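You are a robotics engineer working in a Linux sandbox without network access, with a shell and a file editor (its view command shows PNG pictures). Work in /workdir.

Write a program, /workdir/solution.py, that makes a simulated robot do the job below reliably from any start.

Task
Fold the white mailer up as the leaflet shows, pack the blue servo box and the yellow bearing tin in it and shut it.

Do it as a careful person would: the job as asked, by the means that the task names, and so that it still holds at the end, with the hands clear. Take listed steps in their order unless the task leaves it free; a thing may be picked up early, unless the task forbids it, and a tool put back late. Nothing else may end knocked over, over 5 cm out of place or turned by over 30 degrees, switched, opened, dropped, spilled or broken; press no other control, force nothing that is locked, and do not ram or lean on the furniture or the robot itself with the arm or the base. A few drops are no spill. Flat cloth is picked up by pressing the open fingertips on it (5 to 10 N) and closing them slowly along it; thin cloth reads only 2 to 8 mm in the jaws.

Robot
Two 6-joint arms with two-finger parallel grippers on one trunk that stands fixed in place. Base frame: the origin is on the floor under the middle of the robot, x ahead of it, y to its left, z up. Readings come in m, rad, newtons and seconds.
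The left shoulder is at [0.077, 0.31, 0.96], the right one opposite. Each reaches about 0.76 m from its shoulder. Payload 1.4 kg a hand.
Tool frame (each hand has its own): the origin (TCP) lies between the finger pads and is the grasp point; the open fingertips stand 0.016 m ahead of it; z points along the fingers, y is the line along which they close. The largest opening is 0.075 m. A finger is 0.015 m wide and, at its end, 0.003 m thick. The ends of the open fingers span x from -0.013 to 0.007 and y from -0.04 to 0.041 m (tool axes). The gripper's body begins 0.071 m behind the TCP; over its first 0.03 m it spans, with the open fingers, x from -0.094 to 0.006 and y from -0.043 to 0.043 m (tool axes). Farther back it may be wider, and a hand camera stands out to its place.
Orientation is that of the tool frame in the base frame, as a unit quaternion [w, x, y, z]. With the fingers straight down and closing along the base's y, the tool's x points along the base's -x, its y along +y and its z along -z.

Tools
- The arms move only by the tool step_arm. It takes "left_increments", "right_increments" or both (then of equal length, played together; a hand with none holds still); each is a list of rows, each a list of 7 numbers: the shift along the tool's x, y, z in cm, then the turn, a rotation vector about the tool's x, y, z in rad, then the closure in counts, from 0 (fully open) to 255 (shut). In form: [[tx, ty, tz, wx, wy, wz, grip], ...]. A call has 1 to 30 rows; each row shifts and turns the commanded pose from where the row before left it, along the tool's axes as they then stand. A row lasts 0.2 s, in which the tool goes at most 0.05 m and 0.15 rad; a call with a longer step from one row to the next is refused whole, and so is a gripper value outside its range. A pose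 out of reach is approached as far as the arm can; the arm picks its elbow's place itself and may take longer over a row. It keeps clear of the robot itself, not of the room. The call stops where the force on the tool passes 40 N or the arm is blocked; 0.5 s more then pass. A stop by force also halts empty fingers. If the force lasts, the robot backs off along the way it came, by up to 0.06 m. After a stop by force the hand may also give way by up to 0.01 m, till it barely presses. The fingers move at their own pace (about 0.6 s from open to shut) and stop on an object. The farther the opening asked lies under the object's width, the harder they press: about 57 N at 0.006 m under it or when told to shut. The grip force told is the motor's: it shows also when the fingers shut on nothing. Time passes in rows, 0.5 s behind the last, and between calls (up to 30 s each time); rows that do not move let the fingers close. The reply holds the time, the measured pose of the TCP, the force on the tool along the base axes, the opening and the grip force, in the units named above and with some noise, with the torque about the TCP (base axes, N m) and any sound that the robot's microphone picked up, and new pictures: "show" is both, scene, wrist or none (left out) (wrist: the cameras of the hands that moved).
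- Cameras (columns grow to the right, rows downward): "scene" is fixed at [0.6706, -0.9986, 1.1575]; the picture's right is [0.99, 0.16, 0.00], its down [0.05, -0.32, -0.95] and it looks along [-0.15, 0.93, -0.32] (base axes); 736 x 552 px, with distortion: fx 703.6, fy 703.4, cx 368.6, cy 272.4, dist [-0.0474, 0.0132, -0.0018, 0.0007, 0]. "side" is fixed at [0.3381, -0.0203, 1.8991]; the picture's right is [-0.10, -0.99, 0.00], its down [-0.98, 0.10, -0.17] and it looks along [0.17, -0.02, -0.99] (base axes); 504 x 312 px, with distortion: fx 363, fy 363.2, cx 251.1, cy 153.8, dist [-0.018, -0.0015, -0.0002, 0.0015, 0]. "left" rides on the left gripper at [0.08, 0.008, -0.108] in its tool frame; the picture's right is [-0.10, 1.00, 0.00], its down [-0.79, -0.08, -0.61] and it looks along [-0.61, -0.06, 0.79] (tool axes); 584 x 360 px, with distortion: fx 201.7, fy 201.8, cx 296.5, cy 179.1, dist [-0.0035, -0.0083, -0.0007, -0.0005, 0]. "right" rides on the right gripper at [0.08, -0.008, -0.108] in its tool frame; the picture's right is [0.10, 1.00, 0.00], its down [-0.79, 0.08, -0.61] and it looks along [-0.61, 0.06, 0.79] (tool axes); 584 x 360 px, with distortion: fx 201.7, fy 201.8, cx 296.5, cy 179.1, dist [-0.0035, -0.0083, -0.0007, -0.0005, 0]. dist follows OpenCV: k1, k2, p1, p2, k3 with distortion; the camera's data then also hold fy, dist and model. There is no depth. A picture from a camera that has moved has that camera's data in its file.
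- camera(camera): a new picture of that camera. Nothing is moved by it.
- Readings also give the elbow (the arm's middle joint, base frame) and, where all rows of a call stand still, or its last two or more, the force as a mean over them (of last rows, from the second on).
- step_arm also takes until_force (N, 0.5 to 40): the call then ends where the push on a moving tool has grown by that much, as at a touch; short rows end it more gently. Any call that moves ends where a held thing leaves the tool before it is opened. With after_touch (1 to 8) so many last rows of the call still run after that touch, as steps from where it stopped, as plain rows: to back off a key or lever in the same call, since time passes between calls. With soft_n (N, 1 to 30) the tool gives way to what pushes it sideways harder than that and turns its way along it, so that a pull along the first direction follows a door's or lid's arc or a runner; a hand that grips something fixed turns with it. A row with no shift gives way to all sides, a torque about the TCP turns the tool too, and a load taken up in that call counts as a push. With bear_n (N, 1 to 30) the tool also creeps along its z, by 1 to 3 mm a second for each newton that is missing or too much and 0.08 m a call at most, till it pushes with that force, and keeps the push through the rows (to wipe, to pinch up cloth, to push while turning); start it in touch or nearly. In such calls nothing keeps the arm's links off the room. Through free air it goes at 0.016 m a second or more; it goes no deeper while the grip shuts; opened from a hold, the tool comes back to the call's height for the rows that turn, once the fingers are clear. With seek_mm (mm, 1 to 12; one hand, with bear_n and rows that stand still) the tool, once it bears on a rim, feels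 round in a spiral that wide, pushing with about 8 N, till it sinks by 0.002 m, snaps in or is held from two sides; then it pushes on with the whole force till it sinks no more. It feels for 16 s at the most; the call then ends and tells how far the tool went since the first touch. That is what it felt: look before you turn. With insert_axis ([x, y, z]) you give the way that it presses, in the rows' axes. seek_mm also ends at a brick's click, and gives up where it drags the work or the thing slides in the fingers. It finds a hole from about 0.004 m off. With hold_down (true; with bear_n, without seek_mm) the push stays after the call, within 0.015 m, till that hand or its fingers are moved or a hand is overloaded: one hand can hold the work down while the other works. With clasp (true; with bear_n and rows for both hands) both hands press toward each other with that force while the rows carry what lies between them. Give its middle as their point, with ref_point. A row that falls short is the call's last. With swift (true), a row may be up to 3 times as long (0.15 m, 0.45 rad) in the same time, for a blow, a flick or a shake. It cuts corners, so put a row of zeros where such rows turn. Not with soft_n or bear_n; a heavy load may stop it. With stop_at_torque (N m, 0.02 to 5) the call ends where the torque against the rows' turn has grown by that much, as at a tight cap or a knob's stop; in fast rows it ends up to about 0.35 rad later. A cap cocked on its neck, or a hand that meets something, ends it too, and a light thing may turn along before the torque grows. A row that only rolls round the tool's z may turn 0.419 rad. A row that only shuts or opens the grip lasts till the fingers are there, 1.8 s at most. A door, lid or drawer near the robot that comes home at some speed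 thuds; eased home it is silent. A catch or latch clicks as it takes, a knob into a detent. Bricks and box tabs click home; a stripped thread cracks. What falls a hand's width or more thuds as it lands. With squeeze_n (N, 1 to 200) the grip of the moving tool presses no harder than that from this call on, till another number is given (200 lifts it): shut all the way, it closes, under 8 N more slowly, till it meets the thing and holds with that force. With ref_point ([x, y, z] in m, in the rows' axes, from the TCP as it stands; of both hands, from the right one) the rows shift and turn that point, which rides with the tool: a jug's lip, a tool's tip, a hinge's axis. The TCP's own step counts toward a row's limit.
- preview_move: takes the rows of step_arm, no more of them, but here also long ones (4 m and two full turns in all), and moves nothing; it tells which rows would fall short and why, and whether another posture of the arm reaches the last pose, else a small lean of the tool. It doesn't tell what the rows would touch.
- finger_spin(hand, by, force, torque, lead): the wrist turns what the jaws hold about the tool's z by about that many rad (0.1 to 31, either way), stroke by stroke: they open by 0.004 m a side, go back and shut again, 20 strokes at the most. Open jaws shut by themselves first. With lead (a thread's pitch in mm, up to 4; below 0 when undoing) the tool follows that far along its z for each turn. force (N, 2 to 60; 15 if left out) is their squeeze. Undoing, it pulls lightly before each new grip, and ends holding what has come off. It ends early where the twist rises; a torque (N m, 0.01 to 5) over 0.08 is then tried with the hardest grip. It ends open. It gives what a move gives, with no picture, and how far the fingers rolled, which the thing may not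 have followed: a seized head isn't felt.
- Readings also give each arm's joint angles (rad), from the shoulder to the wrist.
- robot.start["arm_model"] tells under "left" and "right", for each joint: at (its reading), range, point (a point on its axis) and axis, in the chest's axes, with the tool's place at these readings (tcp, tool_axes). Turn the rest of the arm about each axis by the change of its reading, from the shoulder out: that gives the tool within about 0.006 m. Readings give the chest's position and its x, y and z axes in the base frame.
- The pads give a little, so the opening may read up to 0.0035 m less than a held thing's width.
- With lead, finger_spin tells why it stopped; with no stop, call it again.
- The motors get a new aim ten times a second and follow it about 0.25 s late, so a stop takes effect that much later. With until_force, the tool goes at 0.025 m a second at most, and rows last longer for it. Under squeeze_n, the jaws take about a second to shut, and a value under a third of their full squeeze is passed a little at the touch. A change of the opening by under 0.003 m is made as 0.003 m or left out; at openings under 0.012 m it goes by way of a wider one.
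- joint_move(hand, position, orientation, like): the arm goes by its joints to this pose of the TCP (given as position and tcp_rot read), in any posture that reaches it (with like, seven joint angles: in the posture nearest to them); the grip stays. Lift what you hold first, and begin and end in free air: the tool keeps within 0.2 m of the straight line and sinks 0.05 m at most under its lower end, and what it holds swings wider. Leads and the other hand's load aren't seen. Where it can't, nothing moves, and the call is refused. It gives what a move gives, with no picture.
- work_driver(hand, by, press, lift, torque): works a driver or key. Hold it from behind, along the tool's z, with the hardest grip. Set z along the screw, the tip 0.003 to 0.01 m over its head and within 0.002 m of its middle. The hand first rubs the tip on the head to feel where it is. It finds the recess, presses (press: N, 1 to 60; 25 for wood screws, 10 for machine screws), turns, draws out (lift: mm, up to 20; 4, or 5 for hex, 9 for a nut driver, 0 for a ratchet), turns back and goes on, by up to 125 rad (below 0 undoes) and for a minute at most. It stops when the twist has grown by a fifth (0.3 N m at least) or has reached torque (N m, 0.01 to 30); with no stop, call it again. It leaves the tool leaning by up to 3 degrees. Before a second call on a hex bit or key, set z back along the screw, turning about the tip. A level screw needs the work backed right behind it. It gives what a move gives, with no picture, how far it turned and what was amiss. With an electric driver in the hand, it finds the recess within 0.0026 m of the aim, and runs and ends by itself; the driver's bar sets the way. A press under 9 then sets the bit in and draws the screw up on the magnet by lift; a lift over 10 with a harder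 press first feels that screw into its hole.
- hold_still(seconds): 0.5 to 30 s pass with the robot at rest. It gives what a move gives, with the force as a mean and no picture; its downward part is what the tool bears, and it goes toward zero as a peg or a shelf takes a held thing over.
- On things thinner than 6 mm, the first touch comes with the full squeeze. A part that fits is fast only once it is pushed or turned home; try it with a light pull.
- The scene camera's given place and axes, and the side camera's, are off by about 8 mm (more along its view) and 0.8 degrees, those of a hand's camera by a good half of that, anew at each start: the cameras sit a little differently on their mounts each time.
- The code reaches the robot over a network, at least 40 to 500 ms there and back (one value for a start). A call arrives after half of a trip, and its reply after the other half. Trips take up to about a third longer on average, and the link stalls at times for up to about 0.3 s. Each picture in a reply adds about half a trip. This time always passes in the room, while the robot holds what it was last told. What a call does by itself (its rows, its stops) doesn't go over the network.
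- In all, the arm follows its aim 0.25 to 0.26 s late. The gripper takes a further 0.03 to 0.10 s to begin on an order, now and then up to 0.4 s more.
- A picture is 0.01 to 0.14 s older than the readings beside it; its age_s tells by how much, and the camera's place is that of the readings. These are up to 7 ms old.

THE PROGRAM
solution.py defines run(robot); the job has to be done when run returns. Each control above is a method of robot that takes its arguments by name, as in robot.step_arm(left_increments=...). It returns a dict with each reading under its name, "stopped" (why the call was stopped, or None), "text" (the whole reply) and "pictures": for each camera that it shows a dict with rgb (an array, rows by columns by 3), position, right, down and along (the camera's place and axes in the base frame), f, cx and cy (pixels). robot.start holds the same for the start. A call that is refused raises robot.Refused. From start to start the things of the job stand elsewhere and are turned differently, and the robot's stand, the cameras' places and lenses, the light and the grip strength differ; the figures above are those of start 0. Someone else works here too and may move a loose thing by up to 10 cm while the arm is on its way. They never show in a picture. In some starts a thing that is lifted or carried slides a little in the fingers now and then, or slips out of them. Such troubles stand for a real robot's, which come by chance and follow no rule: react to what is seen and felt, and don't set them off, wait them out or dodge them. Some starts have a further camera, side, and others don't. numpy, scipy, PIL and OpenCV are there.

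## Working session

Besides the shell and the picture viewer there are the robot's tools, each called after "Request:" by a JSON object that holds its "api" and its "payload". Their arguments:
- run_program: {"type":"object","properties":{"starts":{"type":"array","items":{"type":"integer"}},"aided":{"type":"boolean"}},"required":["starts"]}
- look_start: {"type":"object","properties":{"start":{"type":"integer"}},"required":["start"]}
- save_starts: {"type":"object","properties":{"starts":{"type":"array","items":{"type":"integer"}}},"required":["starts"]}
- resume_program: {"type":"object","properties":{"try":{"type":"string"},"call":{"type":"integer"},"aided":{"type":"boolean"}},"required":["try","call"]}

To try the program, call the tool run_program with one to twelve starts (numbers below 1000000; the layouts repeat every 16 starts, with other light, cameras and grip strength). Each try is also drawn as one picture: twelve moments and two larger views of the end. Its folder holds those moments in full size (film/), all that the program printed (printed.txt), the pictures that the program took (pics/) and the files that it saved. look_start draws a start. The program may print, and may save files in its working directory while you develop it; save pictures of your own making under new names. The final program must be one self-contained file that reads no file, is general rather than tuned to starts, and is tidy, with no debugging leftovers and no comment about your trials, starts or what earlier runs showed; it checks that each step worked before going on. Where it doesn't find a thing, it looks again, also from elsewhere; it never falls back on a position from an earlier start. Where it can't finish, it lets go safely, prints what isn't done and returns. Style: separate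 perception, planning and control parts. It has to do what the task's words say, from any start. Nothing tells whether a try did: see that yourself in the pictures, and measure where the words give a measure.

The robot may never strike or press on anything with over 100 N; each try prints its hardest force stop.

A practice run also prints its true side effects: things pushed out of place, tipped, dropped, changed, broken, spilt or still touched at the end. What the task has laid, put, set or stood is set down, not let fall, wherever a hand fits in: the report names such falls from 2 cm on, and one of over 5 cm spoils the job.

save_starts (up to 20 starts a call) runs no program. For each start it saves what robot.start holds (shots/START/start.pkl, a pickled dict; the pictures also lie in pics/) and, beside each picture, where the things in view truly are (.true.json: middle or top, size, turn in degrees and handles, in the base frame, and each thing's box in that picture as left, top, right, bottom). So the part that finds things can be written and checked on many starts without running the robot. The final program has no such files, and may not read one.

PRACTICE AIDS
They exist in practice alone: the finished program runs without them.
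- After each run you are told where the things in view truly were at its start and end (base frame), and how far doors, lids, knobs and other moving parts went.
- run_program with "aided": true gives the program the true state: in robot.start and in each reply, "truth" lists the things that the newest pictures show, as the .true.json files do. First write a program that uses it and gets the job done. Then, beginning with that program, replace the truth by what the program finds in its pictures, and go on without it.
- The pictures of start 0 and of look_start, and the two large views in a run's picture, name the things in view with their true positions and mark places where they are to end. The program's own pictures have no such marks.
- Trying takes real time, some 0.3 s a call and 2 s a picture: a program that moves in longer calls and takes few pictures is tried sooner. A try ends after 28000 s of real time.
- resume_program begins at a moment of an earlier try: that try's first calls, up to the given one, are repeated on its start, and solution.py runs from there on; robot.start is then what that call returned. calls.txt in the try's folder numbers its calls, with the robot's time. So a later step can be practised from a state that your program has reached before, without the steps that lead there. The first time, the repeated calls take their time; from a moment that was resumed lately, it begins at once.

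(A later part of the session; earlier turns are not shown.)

```bash
cd /workdir; wc -l src/*.py; cat src/80_job.py; cat dev/x.py
```

```text
   122 src/10_geometry.py
   135 src/20_arm.py
   145 src/30_mailer.py
   203 src/40_perception.py
    97 src/42_table.py
   225 src/45_tracking.py
   168 src/50_planning.py
   544 src/55_folds.py
   183 src/60_control.py
   101 src/70_survey.py
   412 src/80_job.py
  2335 total
class Job:
    """The steps of the job, each checked by sight, touch or sound and tried again if it failed."""

    def __init__(self, robot):
        self.hands = Hands(robot)
        self.ways_off, self.places, self.locked = {}, {}, set()
        self.mailer = self.table = self.views = None

    def at(self, hand):
        return Layout(self.mailer, hand)

    def ready(self, hand, nearer=0):
        """The hand's resting place beside the mailer; beside where it belongs, if it lies far off."""
        place = on_table(*np.clip(self.mailer.place[:2, 3], (0.37, -0.06), (0.44, 0.06)),
                         np.clip(wrap(yaw_of(self.mailer.place) + np.pi / 2), -0.15, 0.15) - np.pi / 2)
        return ready_way(Layout(Mailer(place), hand), nearer)

    def move(self, hand, way, squeeze=None, carrying=False):
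        """Take a hand along a way, first off the mailer if it holds it."""
        off = self.ways_off.pop(hand)[1] if hand in self.ways_off else []
        self.hands.move({hand: off + way}, squeeze, carrying)

    def holding(self, hand):
        return self.ways_off[hand][0] if hand in self.ways_off else None

    def pinched(self, hand, part, width, off):
        """Make sure that the jaws have a part of the mailer this thick between them."""
        if not self.hands.grips(hand, width, 0.0015 + width / 4):
            raise Hindered(f"the {part} is not in the {hand} jaws")
        self.ways_off[hand] = (part, off)

    def grip_lid(self, hand, ways=None):
        if self.holding(hand) != "lid":
            on, off = ways or lid_hold_way(self.at(hand))
            self.move(hand, on, 200)
            self.pinched(hand, "lid", BOARD, off)

    def grip_wing(self, hand):
        """Fold a wing against the lid and hold it there, while the other hand holds the lid."""
        to, fold, off = wing_way(self.at(hand))
        self.move(hand, to, 12)
        self.hands.move({hand: fold, OTHER[hand]: bracing(self.hands.goal[OTHER[hand]], fold)})
        self.pinched(hand, "wing", 2 * BOARD + 0.002, off)

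    def press(self, hand, kind):
        """Press the mailer to the table, unless the hand does so in this way already."""
        if self.holding(hand) != kind:
            on, off = plan_hold(self.hands.arms[hand], self.at(hand), kind)
            self.move(hand, on)
            self.ways_off[hand] = (kind, off)

    def relieve(self, hand):
        """Let a hand that holds the mailer stay where it has got to, so that it does not strain against the other."""
        lack, (kind, off) = self.hands.lack(hand) * [1, 1, 0], self.ways_off[hand]
        if np.linalg.norm(lack) > 0.008:
            for way in off:
                way.tool = pose(-lack) @ way.tool
            self.hands.move({hand: Way(pose(-0.7 * lack) @ self.hands.goal[hand].tool, step=0.006)})

    def release(self, *hands):
        self.hands.move({hand: self.ways_off.pop(hand)[1] + [self.ready(hand)]
                         for hand in hands if hand in self.ways_off})

    def back_off(self):
        """Loosen the jaws and draw both hands back from whatever they touch."""
        for hand in sorted(HANDS, key=lambda hand: hand in self.ways_off):
            here = Way(self.hands.tool(hand), min(self.hands.width(hand) + 0.02, OPENING), rest=2)
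            ways = [[here, withdrawn(here, far, step=0.015), raised(withdrawn(here, far), 30)] for far in (70, 40, 15)]
            if hand in self.ways_off:
                ways.insert(0, self.ways_off.pop(hand)[1])
            for way in ways:
                try:
                    self.move(hand, way)
                    break
                except Hindered:
                    continue

    def gather(self):
        """Bring the free hands to their places beside the mailer."""
        for _ in range(2):
            try:
                free = [hand for hand in HANDS if hand not in self.ways_off]
                return self.hands.move({hand: [self.ready(hand).tool, self.ready(hand)] for hand in free})
            except Hindered:
                self.back_off()

    def pictures(self):
        """What the room's cameras and those of the free hands show."""
        self.views = [self.hands.look(camera) for camera in self.hands.cameras if camera not in self.ways_off]
        return self.views

    def other_pictures(self):
        """What the cameras show from one pair of other poses after another."""
        self.release(*HANDS)
        for vantage in (lambda hand: self.ready(hand, nearer=75), park_pose, lookout_pose):
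            with suppress(Hindered):
                self.hands.move({hand: vantage(hand) for hand in HANDS})
                self.hands.pause()
                yield self.pictures()

    def look(self, aim=None):
        """Bring the mailer's place and angles up to date, after an action that aimed at some angles."""
        self.gather()
        locked = [crease for hand in self.locked for crease in self.at(hand).named(LOCKED) if hand in crease]
        for views in chain([self.pictures()], self.other_pictures()):
            if mailer := track(views, self.mailer, aim or {}, locked):
                self.mailer = mailer
                return
        raise Unfinished("finding the mailer again")

    def find(self, thing, views):
        """Bring a thing's place up to date from these pictures, or else from others."""
        for views in chain([views], self.other_pictures()):
            if (place := find_thing(views, thing, self.mailer)) is not None:
                self.places[thing] = place
                return
        raise Unfinished(f"finding the {thing.name}")

    def achieve(self, goal, done, act, aim=None, tries=3, check=None):
        """Act, and look what came of it, till a goal is reached."""
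        for _ in range(tries):
            if done():
                return
            try:
                act()
            except Hindered as reason:
                print(f"While {goal}: {reason}.")
                self.back_off()
            check() if check else self.look(aim)
        if not done():
            raise Unfinished(goal)

    def bend(self, crease, least, act, aim, tries=3):
        self.achieve(f"folding the {crease}", lambda: self.mailer.angles[crease] >= least, act, aim, tries)

    # ---- making room

    def shift(self, thing):
        """Take a thing out of the hands' way, to where it can be picked up for packing."""
        def check():
            self.hands.move({hand: park_pose(hand) for hand in HANDS})
            self.find(thing, self.pictures())

        def act():
            grip, lean = self.pick(hand, thing, (PACKING_LEAN, 15, 0, 45))
            self.carry(hand, thing, grip, *shift_ways(thing, grip, goal @ grasp_for(thing, lean)))

        check()
        hand = "left" if self.places[thing][1, 3] > 0 else "right"
        goal = parking(self.hands.arms[hand], thing, self.places[thing], self.mailer, self.table)
        self.achieve(f"moving the {thing.name} aside", lambda: gap(self.places[thing], goal)[0] < 0.03, act, tries=5, check=check)

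    def pick(self, hand, thing, leans):
        """Grip a thing, once a look from above has shown that it lies where it was seen."""
        for _ in range(4):
            seen = self.places[thing]
            self.move(hand, pick_way(plan_pick(self.hands.arms[hand], thing, seen, leans)[0])[:1])
            self.find(thing, [self.hands.look(hand)])
            if gap(seen, self.places[thing])[0] < 0.02:
                break
        grip, lean = plan_pick(self.hands.arms[hand], thing, self.places[thing], leans, self.hands.goal[hand].tool)
        self.move(hand, pick_way(grip), squeeze=20)
        if not self.holds(hand, thing):
            raise Hindered(f"the {thing.name} is not in the jaws")
        return grip, lean

    def holds(self, hand, thing):
        return self.hands.grips(hand, thing.size[1] - 0.001, 0.005)

    def carry(self, hand, thing, grip, way, off):
        """Take a gripped thing along a way and let it go; if that fails, set it down where it came from."""
        try:
            self.move(hand, way, carrying=True)
        except Hindered:
            if self.holds(hand, thing):
                reached = np.argmin([gap(point.tool, self.hands.tool(hand))[0] for point in way])
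                down, off = put_way(thing, grip, 15)
                self.move(hand, way[:reached][::-1] + down, carrying=True)
                self.move(hand, off)
            raise
        self.move(hand, off)

    def place_mailer(self, goal, slack):
        """Slide the mailer to where the hands can work on it."""
        def near():
            off = inverse(goal) @ self.mailer.place
            return (np.abs([*(1000 * off[:2, 3]), deg(yaw_of(off))]) < slack).all()

        def slide():
            self.release(*HANDS)
            end = goal
            if self.mailer.angles["back wall"] < 45:
                ways, end = plan_slide(self.hands.arms, self.mailer, goal, self.table)
                self.hands.move({hand: way[:-3] for hand, way in ways.items()}, squeeze=30)
                self.hands.settle(*HANDS)
                self.hands.move({hand: way[-3:] for hand, way in ways.items()})
            else:
                hand, ways = plan_drag(self.hands.arms, self.mailer)
                self.grip_lid(hand, ways)
                on, off = lid_hold_way(Layout(Mailer(goal, self.mailer.angles), hand))
                self.hands.move({hand: Way(on[-1].tool, 0, step=0.01, rest=2)})
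                self.hands.settle(hand)
                self.ways_off[hand] = ("lid", off)
                self.release(hand)
            self.mailer = Mailer(end, self.mailer.angles)

        self.achieve("sliding the mailer into reach", near, slide, tries=7)

    def keep_in_reach(self):
        self.place_mailer(work_place(self.table, 0.405), (23, 22, 6))

    # ---- folding

    def score(self, hand):
        """Bend an inner wall of the flat blank up a little, so that a finger gets under it."""
        def act():
            self.place_mailer(work_place(self.table, 0.39, 0.085, 0.28), (30, 22, 8))
            self.move(hand, plan_score(self.hands.arms[hand], self.at(hand)), 8)

        self.achieve(f"bending up the {hand} inner wall", lambda: self.at(hand).angle("inner wall") >= 16, act,
                     {f"{hand} inner wall": 23}, tries=6)

    def tip(self, wall):
        """Bend a wall's crease a little, so that a finger gets under the wall."""
        def act():
            grip, up, off = plan_tipping(self.hands.arms["left"], self.at("left"), wall)
            self.press("right", wall)
            self.move("left", grip + up, 30)
            self.release("right")
            self.move("left", off)

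        self.bend(wall, 15, act, {wall: 22, "tilt": 22 * (wall == "back wall")})

    def raise_walls(self):
        def lift_lid():
            self.press("right", "beside the lid's swing")
            self.move("left", lid_lift_way(self.at("left")))

        def back_wall():
            if self.mailer.place[0, 3] < 0.345:
                self.place_mailer(work_place(self.table, 0.36), (14, 45, 12))
            self.press("right", "on the side flap")
            self.move("left", back_wall_way(self.at("left")))
            self.release("right")

        def front_wall():
            self.place_mailer(work_place(self.table, 0.41), (16, 13, 5))
            self.press("right", "behind the front wall's swing")
            self.move("left", plan_front_wall(self.hands.arms["left"], self.at("left")))

        self.bend("back wall", 45, lift_lid, {"back wall": 54, "tilt": 0, "left lid wing": 20})
        self.bend("back wall", 76, back_wall, {"back wall": 84, "tilt": 0, "left back ear": -15, "right back ear": -15})
        self.bend("front wall", 72, front_wall, {"front wall": 80, "left front ear": -15, "right front ear": -15})

    def fold_ears(self, hand, least=70):
        def act():
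            self.steady(OTHER[hand])
            at, radius = self.at(hand), next(radii)
            for ear in open_ears():
                self.move(hand, ear_way(at, ear, radius))

        def open_ears():
            return [ear for ear in ("back ear", "front ear") if self.at(hand).angle(ear) < least]

        radii = iter((39, 34, 42, 30))
        self.achieve(f"folding the {hand} ears", lambda: not open_ears(), act,
                     self.at(hand).named({"front ear": 81, "back ear": 83}), tries=4)

    def stands(self, hand):
        """Whether a side wall is rolled over and stays so."""
        return self.at(hand).angle("outer wall") > 76 and inner_wall_slope(self.at(hand)) > 245

    def steady(self, hand):
        """Hold the mailer down with one hand while the other works."""
        self.keep_in_reach()
        self.release(OTHER[hand])
        if self.holding(hand) != "behind the front wall's swing":
            self.press(hand, "on the floor")

    def raise_side(self, hand):
        """Bend the creases of an outer wall so that it stays half up, where the ears cannot jam it."""
        def lift():
            self.steady(OTHER[hand])
            self.move(hand, side_lift_way(self.at(hand)), 12)

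        def crease():
            self.achieve(f"lifting the {hand} side flap", lambda: inner_wall_slope(self.at(hand)) > 48, lift, lifted)
            self.steady(OTHER[hand])
            grip, bending, off = ridge_crease_way(self.at(hand))
            self.move(hand, grip, 22)
            self.move(hand, bending + off, 50)

        def stand_up():
            self.steady(OTHER[hand])
            self.move(hand, side_stand_way(self.at(hand)), 12)

        named = self.at(hand).named
        lifted = named({"outer wall": 32})
        if self.at(hand).angle("wall top") < 20:
            self.bend(f"{hand} outer wall", 20, lift, lifted)
        self.bend(f"{hand} wall top", 40, crease, named({"outer wall": 10, "wall top": 49}), tries=5)
        self.bend(f"{hand} outer wall", 35, stand_up, named({"outer wall": 45}))

    def lock_side(self, hand):
        """Roll an inner wall over the ears and work it down till both its tabs have clicked."""
        def roll():
            self.steady(OTHER[hand])
            at = self.at(hand)
            if self.stands(hand):
                self.move(hand, side_straddle_way(at), 10)
            else:
                self.hands.clicks = 0
                if OTHER[hand] not in self.locked:
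                    self.move(hand, upright_way(at) + [self.ready(hand)])
                self.move(hand, side_raise_way(at) + side_roll_way(at), 10)
            squeezing, tipping = side_lock_way(at)
            self.ways_off[hand] = ("side wall", side_leave_way(at))
            for _ in range(9):
                home = self.hands.clicks >= 2
                self.hands.move({hand: squeezing}, 35)
                if not self.hands.grips(hand, 3 * BOARD + 0.001, 0.004):
                    raise Hindered("the double wall is not in the jaws")
                self.release(OTHER[hand])
                self.hands.move({hand: tipping})
                if home:
                    self.locked.add(hand)
                    self.mailer = self.mailer.folded(angles)
                    break
            self.release(hand)

        angles = self.at(hand).named(LOCKED)
        self.achieve(f"locking the {hand} side wall", lambda: hand in self.locked, roll, angles, tries=4)

    def pack(self, thing):
        def check():
            self.look()
            self.find(thing, self.views)

        def act():
            self.keep_in_reach()
            self.release(*HANDS)
            hand = "left" if self.places[thing][1, 3] > self.mailer.place[1, 3] else "right"
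            taken = [footprint(other, self.places[other], self.mailer) for other in THINGS if other is not thing]
            grip, _ = self.pick(hand, thing, (PACKING_LEAN, 20))
            self.carry(hand, thing, grip, *pack_ways(self.mailer, hand, thing, grip, free_slot(thing, np.vstack(taken))))

        self.achieve(f"packing the {thing.name}", lambda: lies_inside(thing, self.places[thing], self.mailer), act,
                     tries=5, check=check)

    def shut(self):
        """Crease the tuck flap, fold the wings and lead all three into the box with the lid."""
        def crease_tuck():
            self.keep_in_reach()
            self.grip_lid("left")
            self.move("right", tuck_crease_way(self.at("right")), 200)

        def flat_wings():
            return [hand for hand in HANDS if self.at(hand).angle("lid wing") < 85]

        def wings():
            self.keep_in_reach()
            holder = flat_wings()[0]
            self.grip_lid(holder)
            self.grip_wing(OTHER[holder])
            self.grip_wing(holder)
            for hand in HANDS:
                self.relieve(hand)
            self.release(*HANDS)

        def close():
            self.press("left", "on the rim")
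            self.move("right", tuck_way(self.at("right")), 10)
            self.release("left")
            self.move("right", shut_way(self.at("right")))

        self.bend("tuck flap", 25, crease_tuck, {"tuck flap": 36})
        self.achieve("folding the lid's wings", lambda: not flat_wings(), wings, {"left lid wing": 103, "right lid wing": 103})
        self.bend("lid", 85, close, {"lid": 90, "tuck flap": 88}, tries=5)

    def steps(self):
        def calibrate_on_blank():
            place, views = survey(self.hands)
            self.mailer, self.table = Mailer(place), Table(views, place)

        def start():
            self.achieve("finding the flat mailer", lambda: self.mailer, calibrate_on_blank, check=self.hands.pause)

        def prepare():
            for thing in THINGS:
                self.shift(thing)
            self.look()
            self.place_mailer(work_place(self.table, 0.39, 0.085, 0.28), (20, 10, 4))

        def score():
            self.score("right")
            self.score("left")

        def tip():
            self.tip("front wall")
            self.place_mailer(work_place(self.table, 0.39, behind=0.28), (20, 20, 6))
            self.tip("back wall")

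        def pack():
            for thing in THINGS:
                self.pack(thing)

        return [("survey", start), ("prepare", prepare), ("score", score), ("tip", tip), ("walls", self.raise_walls),
                ("ears", lambda: [self.fold_ears(hand) for hand in HANDS]),
                ("sides", lambda: [self.raise_side(hand) for hand in ("right", "left")]),
                ("left", lambda: self.lock_side("left")), ("right", lambda: self.lock_side("right")), ("pack", pack), ("shut", self.shut)]


CFG.update(verbose=True)
def main(sp):
    job,name=restore(sp);CFG['job']=job;self=job
    CFG.update(fine=('main',),pics=('scene',))
    at=self.at('right');press=5
    self.move("right", tuck_way(at), 10)
    while self.hands.lack("right")[2] < -0.008 and press < 11:
        press += 2
        self.move("right", [wedge(at, 0, 113, press, rest=2)])
    self.move("right", [wedge(at, 0, 113, 3, rest=1)])
    CFG['both']=True
    self.release("left")
    self.press("left", "on the rim")
    CFG['both']=False
    self.move("right", swing_way(at))
    self.release("left")
    self.move("right", shut_way(at))
    self.look({"lid": 90, "tuck flap": 88})
```

```bash
cd /workdir; cat dev/harness.py; cat dev/mk; cat dev/ed.py
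```

```text
# development only
import pickle,glob,os,time,traceback,inspect
np.set_printoptions(precision=4,suppress=True,linewidth=170)
_LOG=open('log.txt','w');SHOTS=[];CFG=dict(truth=True,stop=None,verbose=False)
def note(*a): print(*a,file=_LOG,flush=True)
_print=print
def print(*a,**k):
    _print(*a,**k) if k else note(*a)
SHORT=lambda n:''.join(w[0] for w in n.replace('white mailer ','').split()).upper()
class Spy:
    def __init__(s,robot): s.r=robot;s.start=robot.start;s.n=0;s.Refused=robot.Refused;s.last=robot.start;s.truth={};s.tag='';s._tr(robot.start)
    def _tr(s,r):
        t=r.get('truth')
        if isinstance(t,dict): t=t['things']
        s.fresh={x['name']:x for x in t or []};s.truth.update(s.fresh)
    def __getattr__(s,name):
        f=getattr(s.r,name)
        def g(**k):
            r=f(**k);s.n+=1;s._tr(r)
            if 'time_s' in r: s.last=r
            extra=[l for l in r['text'].split('\n') if l and not any(l.startswith(k) for k in('left_','right_','chest','time_s','left joints allow','right joints allow','taken','stops so far'))]
            if extra or r['stopped']: note('  #%d'%s.n,*[e.split('(the readings')[0] if 'reach' not in e else e for e in extra or [r['stopped']]])
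            return r
        return g
def pic(v): return dict(rgb=v.rgb,shown=np.packbits(v.shown),position=v.pose[:3,3],right=v.pose[:3,0],down=v.pose[:3,1],along=v.pose[:3,2],f=v.focal[0],fy=v.focal[1],cx=v.centre[0],cy=v.centre[1],dist=v.distortion)
def keep(job,kind,views,**more):
    h=job.hands;sp=h.robot
    SHOTS.append(dict(kind=kind,tag=f'{sp.tag} #{sp.n}',pics=[(getattr(v,'name',''),pic(v)) for v in views],truth=dict(sp.truth),tools={k:h.tool(k) for k in HANDS},widths={k:h.width(k) for k in HANDS},W=getattr(h,'W',None),
        prior=job.mailer and (job.mailer.place,dict(job.mailer.angles)),held={k:v[0] for k,v in job.ways_off.items()},**more))
_look=Hands.look
def _look2(self,camera):
    v=_look(self,camera);v.name=camera;return v
Hands.look=_look2
def true_frame(sp,n='white mailer'):
    m=sp.truth[n];return on_table(*m['centre'][:2],rad(m['yaw']))
def true_angles(sp): return {k:sp.truth['white mailer '+k]['now'] for k in CREASES if 'white mailer '+k in sp.truth}
def angles(sp,since={}):
    m=sp.truth.get('white mailer')
    if not m: return ''
    return ' '.join(f'{SHORT(n)}={v:.0f}' for n,v in true_angles(sp).items() if abs(v-since.get(n,0))>2.5 and not(since is _SEEN and _SEEN.update({n:v})))+f' @{m["centre"][0]*1000:.0f},{m["centre"][1]*1000:.0f},{m["yaw"]:.0f}'+(f' tilt {m["tilt"]}' if m.get('tilt') else '')
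def where(hands,h,B,tip=TIP): return np.round(apply(inverse(B)@hands.tool(h),tip)*1000).astype(int)
_move=Hands.move;_SEEN={}
def _move2(self,ways,*a,**k):
    fr=[f.function for f in inspect.stack(0)[1:7] if f.function not in('move','<lambda>','achieve','bend','<dictcomp>','_move2')];sp=self.robot
    if fr[0] not in('look','release','hold','press'): sp.tag=fr[0] if fr[0]!='act' else fr[1]
    if fr[0] in CFG.get('fine',()) and len(ways)==1 and isinstance(next(iter(ways.values())),list) and len(next(iter(ways.values())))>1:
        (h,w),=ways.items()
        for p in w:
            CFG['goal']=np.round(apply(inverse(self.W@true_frame(sp))@getattr(p,'tool',p),TIP)*1000).astype(int);_move2(self,{h:[p]},*a,**k)
            if CFG.get('pics'): keep(CFG['job'],'fine',[self.look(c) for c in CFG['pics']]);note('      >',len(SHOTS)-1,angles(sp,_SEEN).split('@')[0]) if 0 else 0
        return
    try: _move(self,ways,*a,**k)
    finally:
        if ways and CFG['verbose'] and hasattr(self,'W') and fr[0]!='look':
            note(f' {sp.n}',fr[0],*[f"{h[0]}{where(self,h,self.W@true_frame(sp))} w{self.width(h)*1000:.0f}/{self.reply[h+'_gripper_force']:.0f} F{np.linalg.norm(self.reply[h+'_contact_force']):.0f}" for h in (HANDS if CFG.get('both') else ways)],*([f"g{CFG.pop('goal')}"] if 'goal' in CFG else []),angles(sp,_SEEN))
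Hands.move=_move2
class StubTable:
    def __init__(s,edge,far): s.edge,s.far=edge,far
    def room(s,p): p=np.asarray(p);return np.minimum(np.minimum(p[...,0]-s.edge,s.far-p[...,0]),np.minimum(.5-p[...,1],p[...,1]+.55))
LAY=[(.485,-.023,.35,.78),(.379,-.068,.24,.72),(.41,.05,.24,.72),(.394,-.128,.25,.72),(.366,-.091,.25,.72),(.458,-.053,.245,.72),(.469,-.124,.255,.72),(.298,.017,.13,.61),(.4,-.18,.21,.68),(.394,-.123,.22,.70),(.431,-.095,.28,.74),(.434,-.181,.245,.72),(.427,.054,.26,.72),(.317,-.038,.19,.66),(.395,-.116,.25,.72),(.341,-.129,.19,.66)]
DevJob=Job
def tmailer(job):
    sp=job.hands.robot;t=sp.truth['white mailer'].get('tilt',0);t=t if t>2 else 0
    return Mailer(job.hands.W@true_frame(sp)@pose(mm(0,-56.5*(1-np.cos(rad(t))),0)),{**true_angles(sp),'tilt':t})
_track=track;_q=Fit.quality
def _q2(s): CFG['fit']=s;return _q(s)
Fit.quality=_q2
def track(views,before,aim,fixed=()):
    job=CFG['job'];sp=job.hands.robot;keep(job,'look',views,aim=dict(aim),fixed=list(fixed));t0=time.time()
    m=_track(views,before,aim,fixed);f=CFG['fit'];e=f.mailer();SHOTS[-1]['found']=(e.place,e.angles,f.quality())
    txt=f'LOOK {sp.n} [{len(SHOTS)-1}] q{f.quality():.2f} '+' '.join(f'{SHORT(n)}={v:.0f}' for n,v in e.angles.items() if abs(v-before.angles[n])>5)+f' @{e.place[0,3]*1000:.0f},{e.place[1,3]*1000:.0f},{deg(yaw_of(e.place)):.0f}'
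    if sp.truth:
        t=tmailer(job);o=inverse(t.place)@e.place
        bad=' '.join(f'{SHORT(n)}:{t.angles[n]:.0f}>{v:.0f}' for n,v in e.angles.items() if abs(v-t.angles[n])>11)
        if abs(o[:2,3]).max()>.004 or abs(yaw_of(o))>rad(1.7): bad+=f' place{o[0,3]*1000:.0f},{o[1,3]*1000:.0f},{deg(yaw_of(o)):.1f}'
        txt+=' ERR '+bad if bad else ''
    note(txt+(f' {time.time()-t0:.0f}s' if time.time()-t0>40 else ''));return m
_ft=find_thing
def find_thing(views,thing,mailer):
    job=CFG['job'];sp=job.hands.robot;keep(job,'thing',views,thing=thing.name);p=_ft(views,thing,mailer);txt=f'find {thing.name[0]} [{len(SHOTS)-1}] '
    if p is None: txt+='NONE'
    else:
        txt+=f'{p[0,3]*1000:.0f},{p[1,3]*1000:.0f}'
        if thing.name in sp.truth: o=inverse(job.hands.W@true_frame(sp,thing.name))@p;txt+=f' off {np.linalg.norm(o[:2,3])*1000:.0f}'
    note(txt);return p
_survey=survey
def survey(hands):
    r=_survey(hands);sp=hands.robot
    if sp.truth: hands.W=r[0]@inverse(true_frame(sp));note('world shift',np.round((r[0]-true_frame(sp))[:2,3]*1000,1),round(deg(yaw_of(hands.W)),1))
    keep(CFG['job'],'survey',r[1],place=r[0]);return r
class _P(pickle.Pickler):
    def persistent_id(s,o):
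        if isinstance(o,Spy): return 'spy'
        if isinstance(o,type) and globals().get(o.__name__) is o and o.__module__==Job.__module__: return o.__name__
def dump(job):
    def enc(o):
        if isinstance(o,Spy): return None
        if isinstance(o,Thing): return ('thing',o.name)
        if type(o).__module__==Job.__module__: return ('obj',type(o).__name__,enc({k:v for k,v in o.__dict__.items() if k not in('reply','views')}))
        if isinstance(o,dict): return {enc(k):enc(v) for k,v in o.items()}
        if isinstance(o,(list,tuple)): return type(o)(enc(v) for v in o)
        return o
    return enc(job)
def load(o):
    if isinstance(o,tuple) and len(o)==2 and isinstance(o[0],str) and o[0]=='thing': return [t for t in THINGS if t.name==o[1]][0]
    if isinstance(o,tuple) and len(o)==3 and isinstance(o[0],str) and o[0]=='obj':
        c=globals()[o[1]];x=c.__new__(c);x.__dict__.update(slack=None,twist=np.zeros(3)) if c is Way else 0;x.__dict__.update(load(o[2]));return x
    if isinstance(o,dict): return {load(k):load(v) for k,v in o.items()}
    if isinstance(o,(list,tuple)): return type(o)(load(v) for v in o)
    return o
def checkpoint(job,name):
    sp=job.hands.robot;r=job.hands.reply=sp.hold_still(seconds=0.5)
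    pickle.dump(dict(job=dump(job),n=sp.n,truth=sp.truth,name=name,key=(r['time_s'],r['left_position'],r['right_position'])),open(f'ck_{name}.pkl','wb'));note(f'== {name} call {sp.n} t={r["time_s"]:.0f}')
def restore(sp):
    r=sp.start
    if r['time_s']==0: return DevJob(sp),None
    best=None
    for f in glob.glob('/workdir/runs/*/ck_*.pkl'):
        c=pickle.load(open(f,'rb'))
        if 'job' not in c: continue
        k=c['key'];e=abs(k[0]-r['time_s'])*0.001+np.abs(np.r_[k[1],k[2]]-np.r_[r['left_position'],r['right_position']]).sum()-1e-14*os.path.getmtime(f)
        if best is None or e<best[0]: best=(e,c,f)
    e,c,f=best;note('resumed',f,round(e,4));job=load(c['job']);job.mailer=Mailer(job.mailer.place,job.mailer.angles);job.views=None;job.__dict__.setdefault('locked',{h for h in HANDS if job.stands(h)});job.hands.robot=sp;job.hands.reply=r;sp.n=c['n'];sp.truth={**c['truth'],**sp.truth};_SEEN.update(true_angles(sp))
    return job,c['name']
def main(sp):
    job,name=restore(sp);CFG['job']=job;steps=job.steps();names=[n for n,_ in steps]
    for n,f in steps[names.index(name)+1 if name else 0:]:
        f();checkpoint(job,n)
        if n==CFG['stop']: break
def run(robot):
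    sp=Spy(robot);t=time.time()
    try: main(sp)
    except Exception as e: note(traceback.format_exc()[-(90 if isinstance(e,Unfinished) else 500):])
    finally:
        note('END',angles(sp),'calls',sp.n,'real',round(time.time()-t),'from',time.strftime('%H:%M:%S',time.gmtime(t)));pickle.dump(LAGS,open('lags.pkl','wb'));pickle.dump(SHOTS,open('shots.pkl','wb'))
LAGS=[];_send=Hands._send
def _send2(self,rows,**o):
    ok=_send(self,rows,**o)
    for h in rows: LAGS.append(dict(hand=h,ok=ok,tag=self.robot.tag,n=self.robot.n,cmd=backward(h,self.command[h]),aim=self.aim[h].copy(),heading=self.heading[h].copy(),q=self.joints(h),push=self.goal[h].push,twist=self.goal[h].twist,lack=self.lack(h),friction=self.friction[h].copy(),opening=self.goal[h].opening,width=self.width(h),last=np.array(rows[h][-3:])))
    return ok
Hands._send=_send2
#!/bin/bash
# dev/mk [experiment.py] : build a development solution.py
cd /workdir; cat src/[0-9]*.py dev/harness.py $1 > solution.py; python3 -m py_compile solution.py
import re,sys
def sub(f,a,b,n=1):
    p='/workdir/src/'+f if '/' not in f else f;s=open(p).read()
    assert s.count(a)>=1,(f,a[:60]);assert n!=1 or s.count(a)==1,('multi',f,a[:60]);open(p,'w').write(s.replace(a,b))
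def fn(f,name,new):
    "replace a top-level def/class or a method"
    p='/workdir/src/'+f if '/' not in f else f;s=open(p).read()
    m=re.search(r'^( *)(def|class) '+name+r'\b',s,re.M);ind=m[1];i=m.start()
    e=re.compile(r'\n+(?= {0,%d}\S)'%len(ind)).search(s,m.end());j=e.start() if e else len(s.rstrip('\n'))
    new=new.strip('\n')
    open(p,'w').write(s[:i]+new+s[j:] if new else s[:i]+s[(e.end() if e else len(s)):])
```

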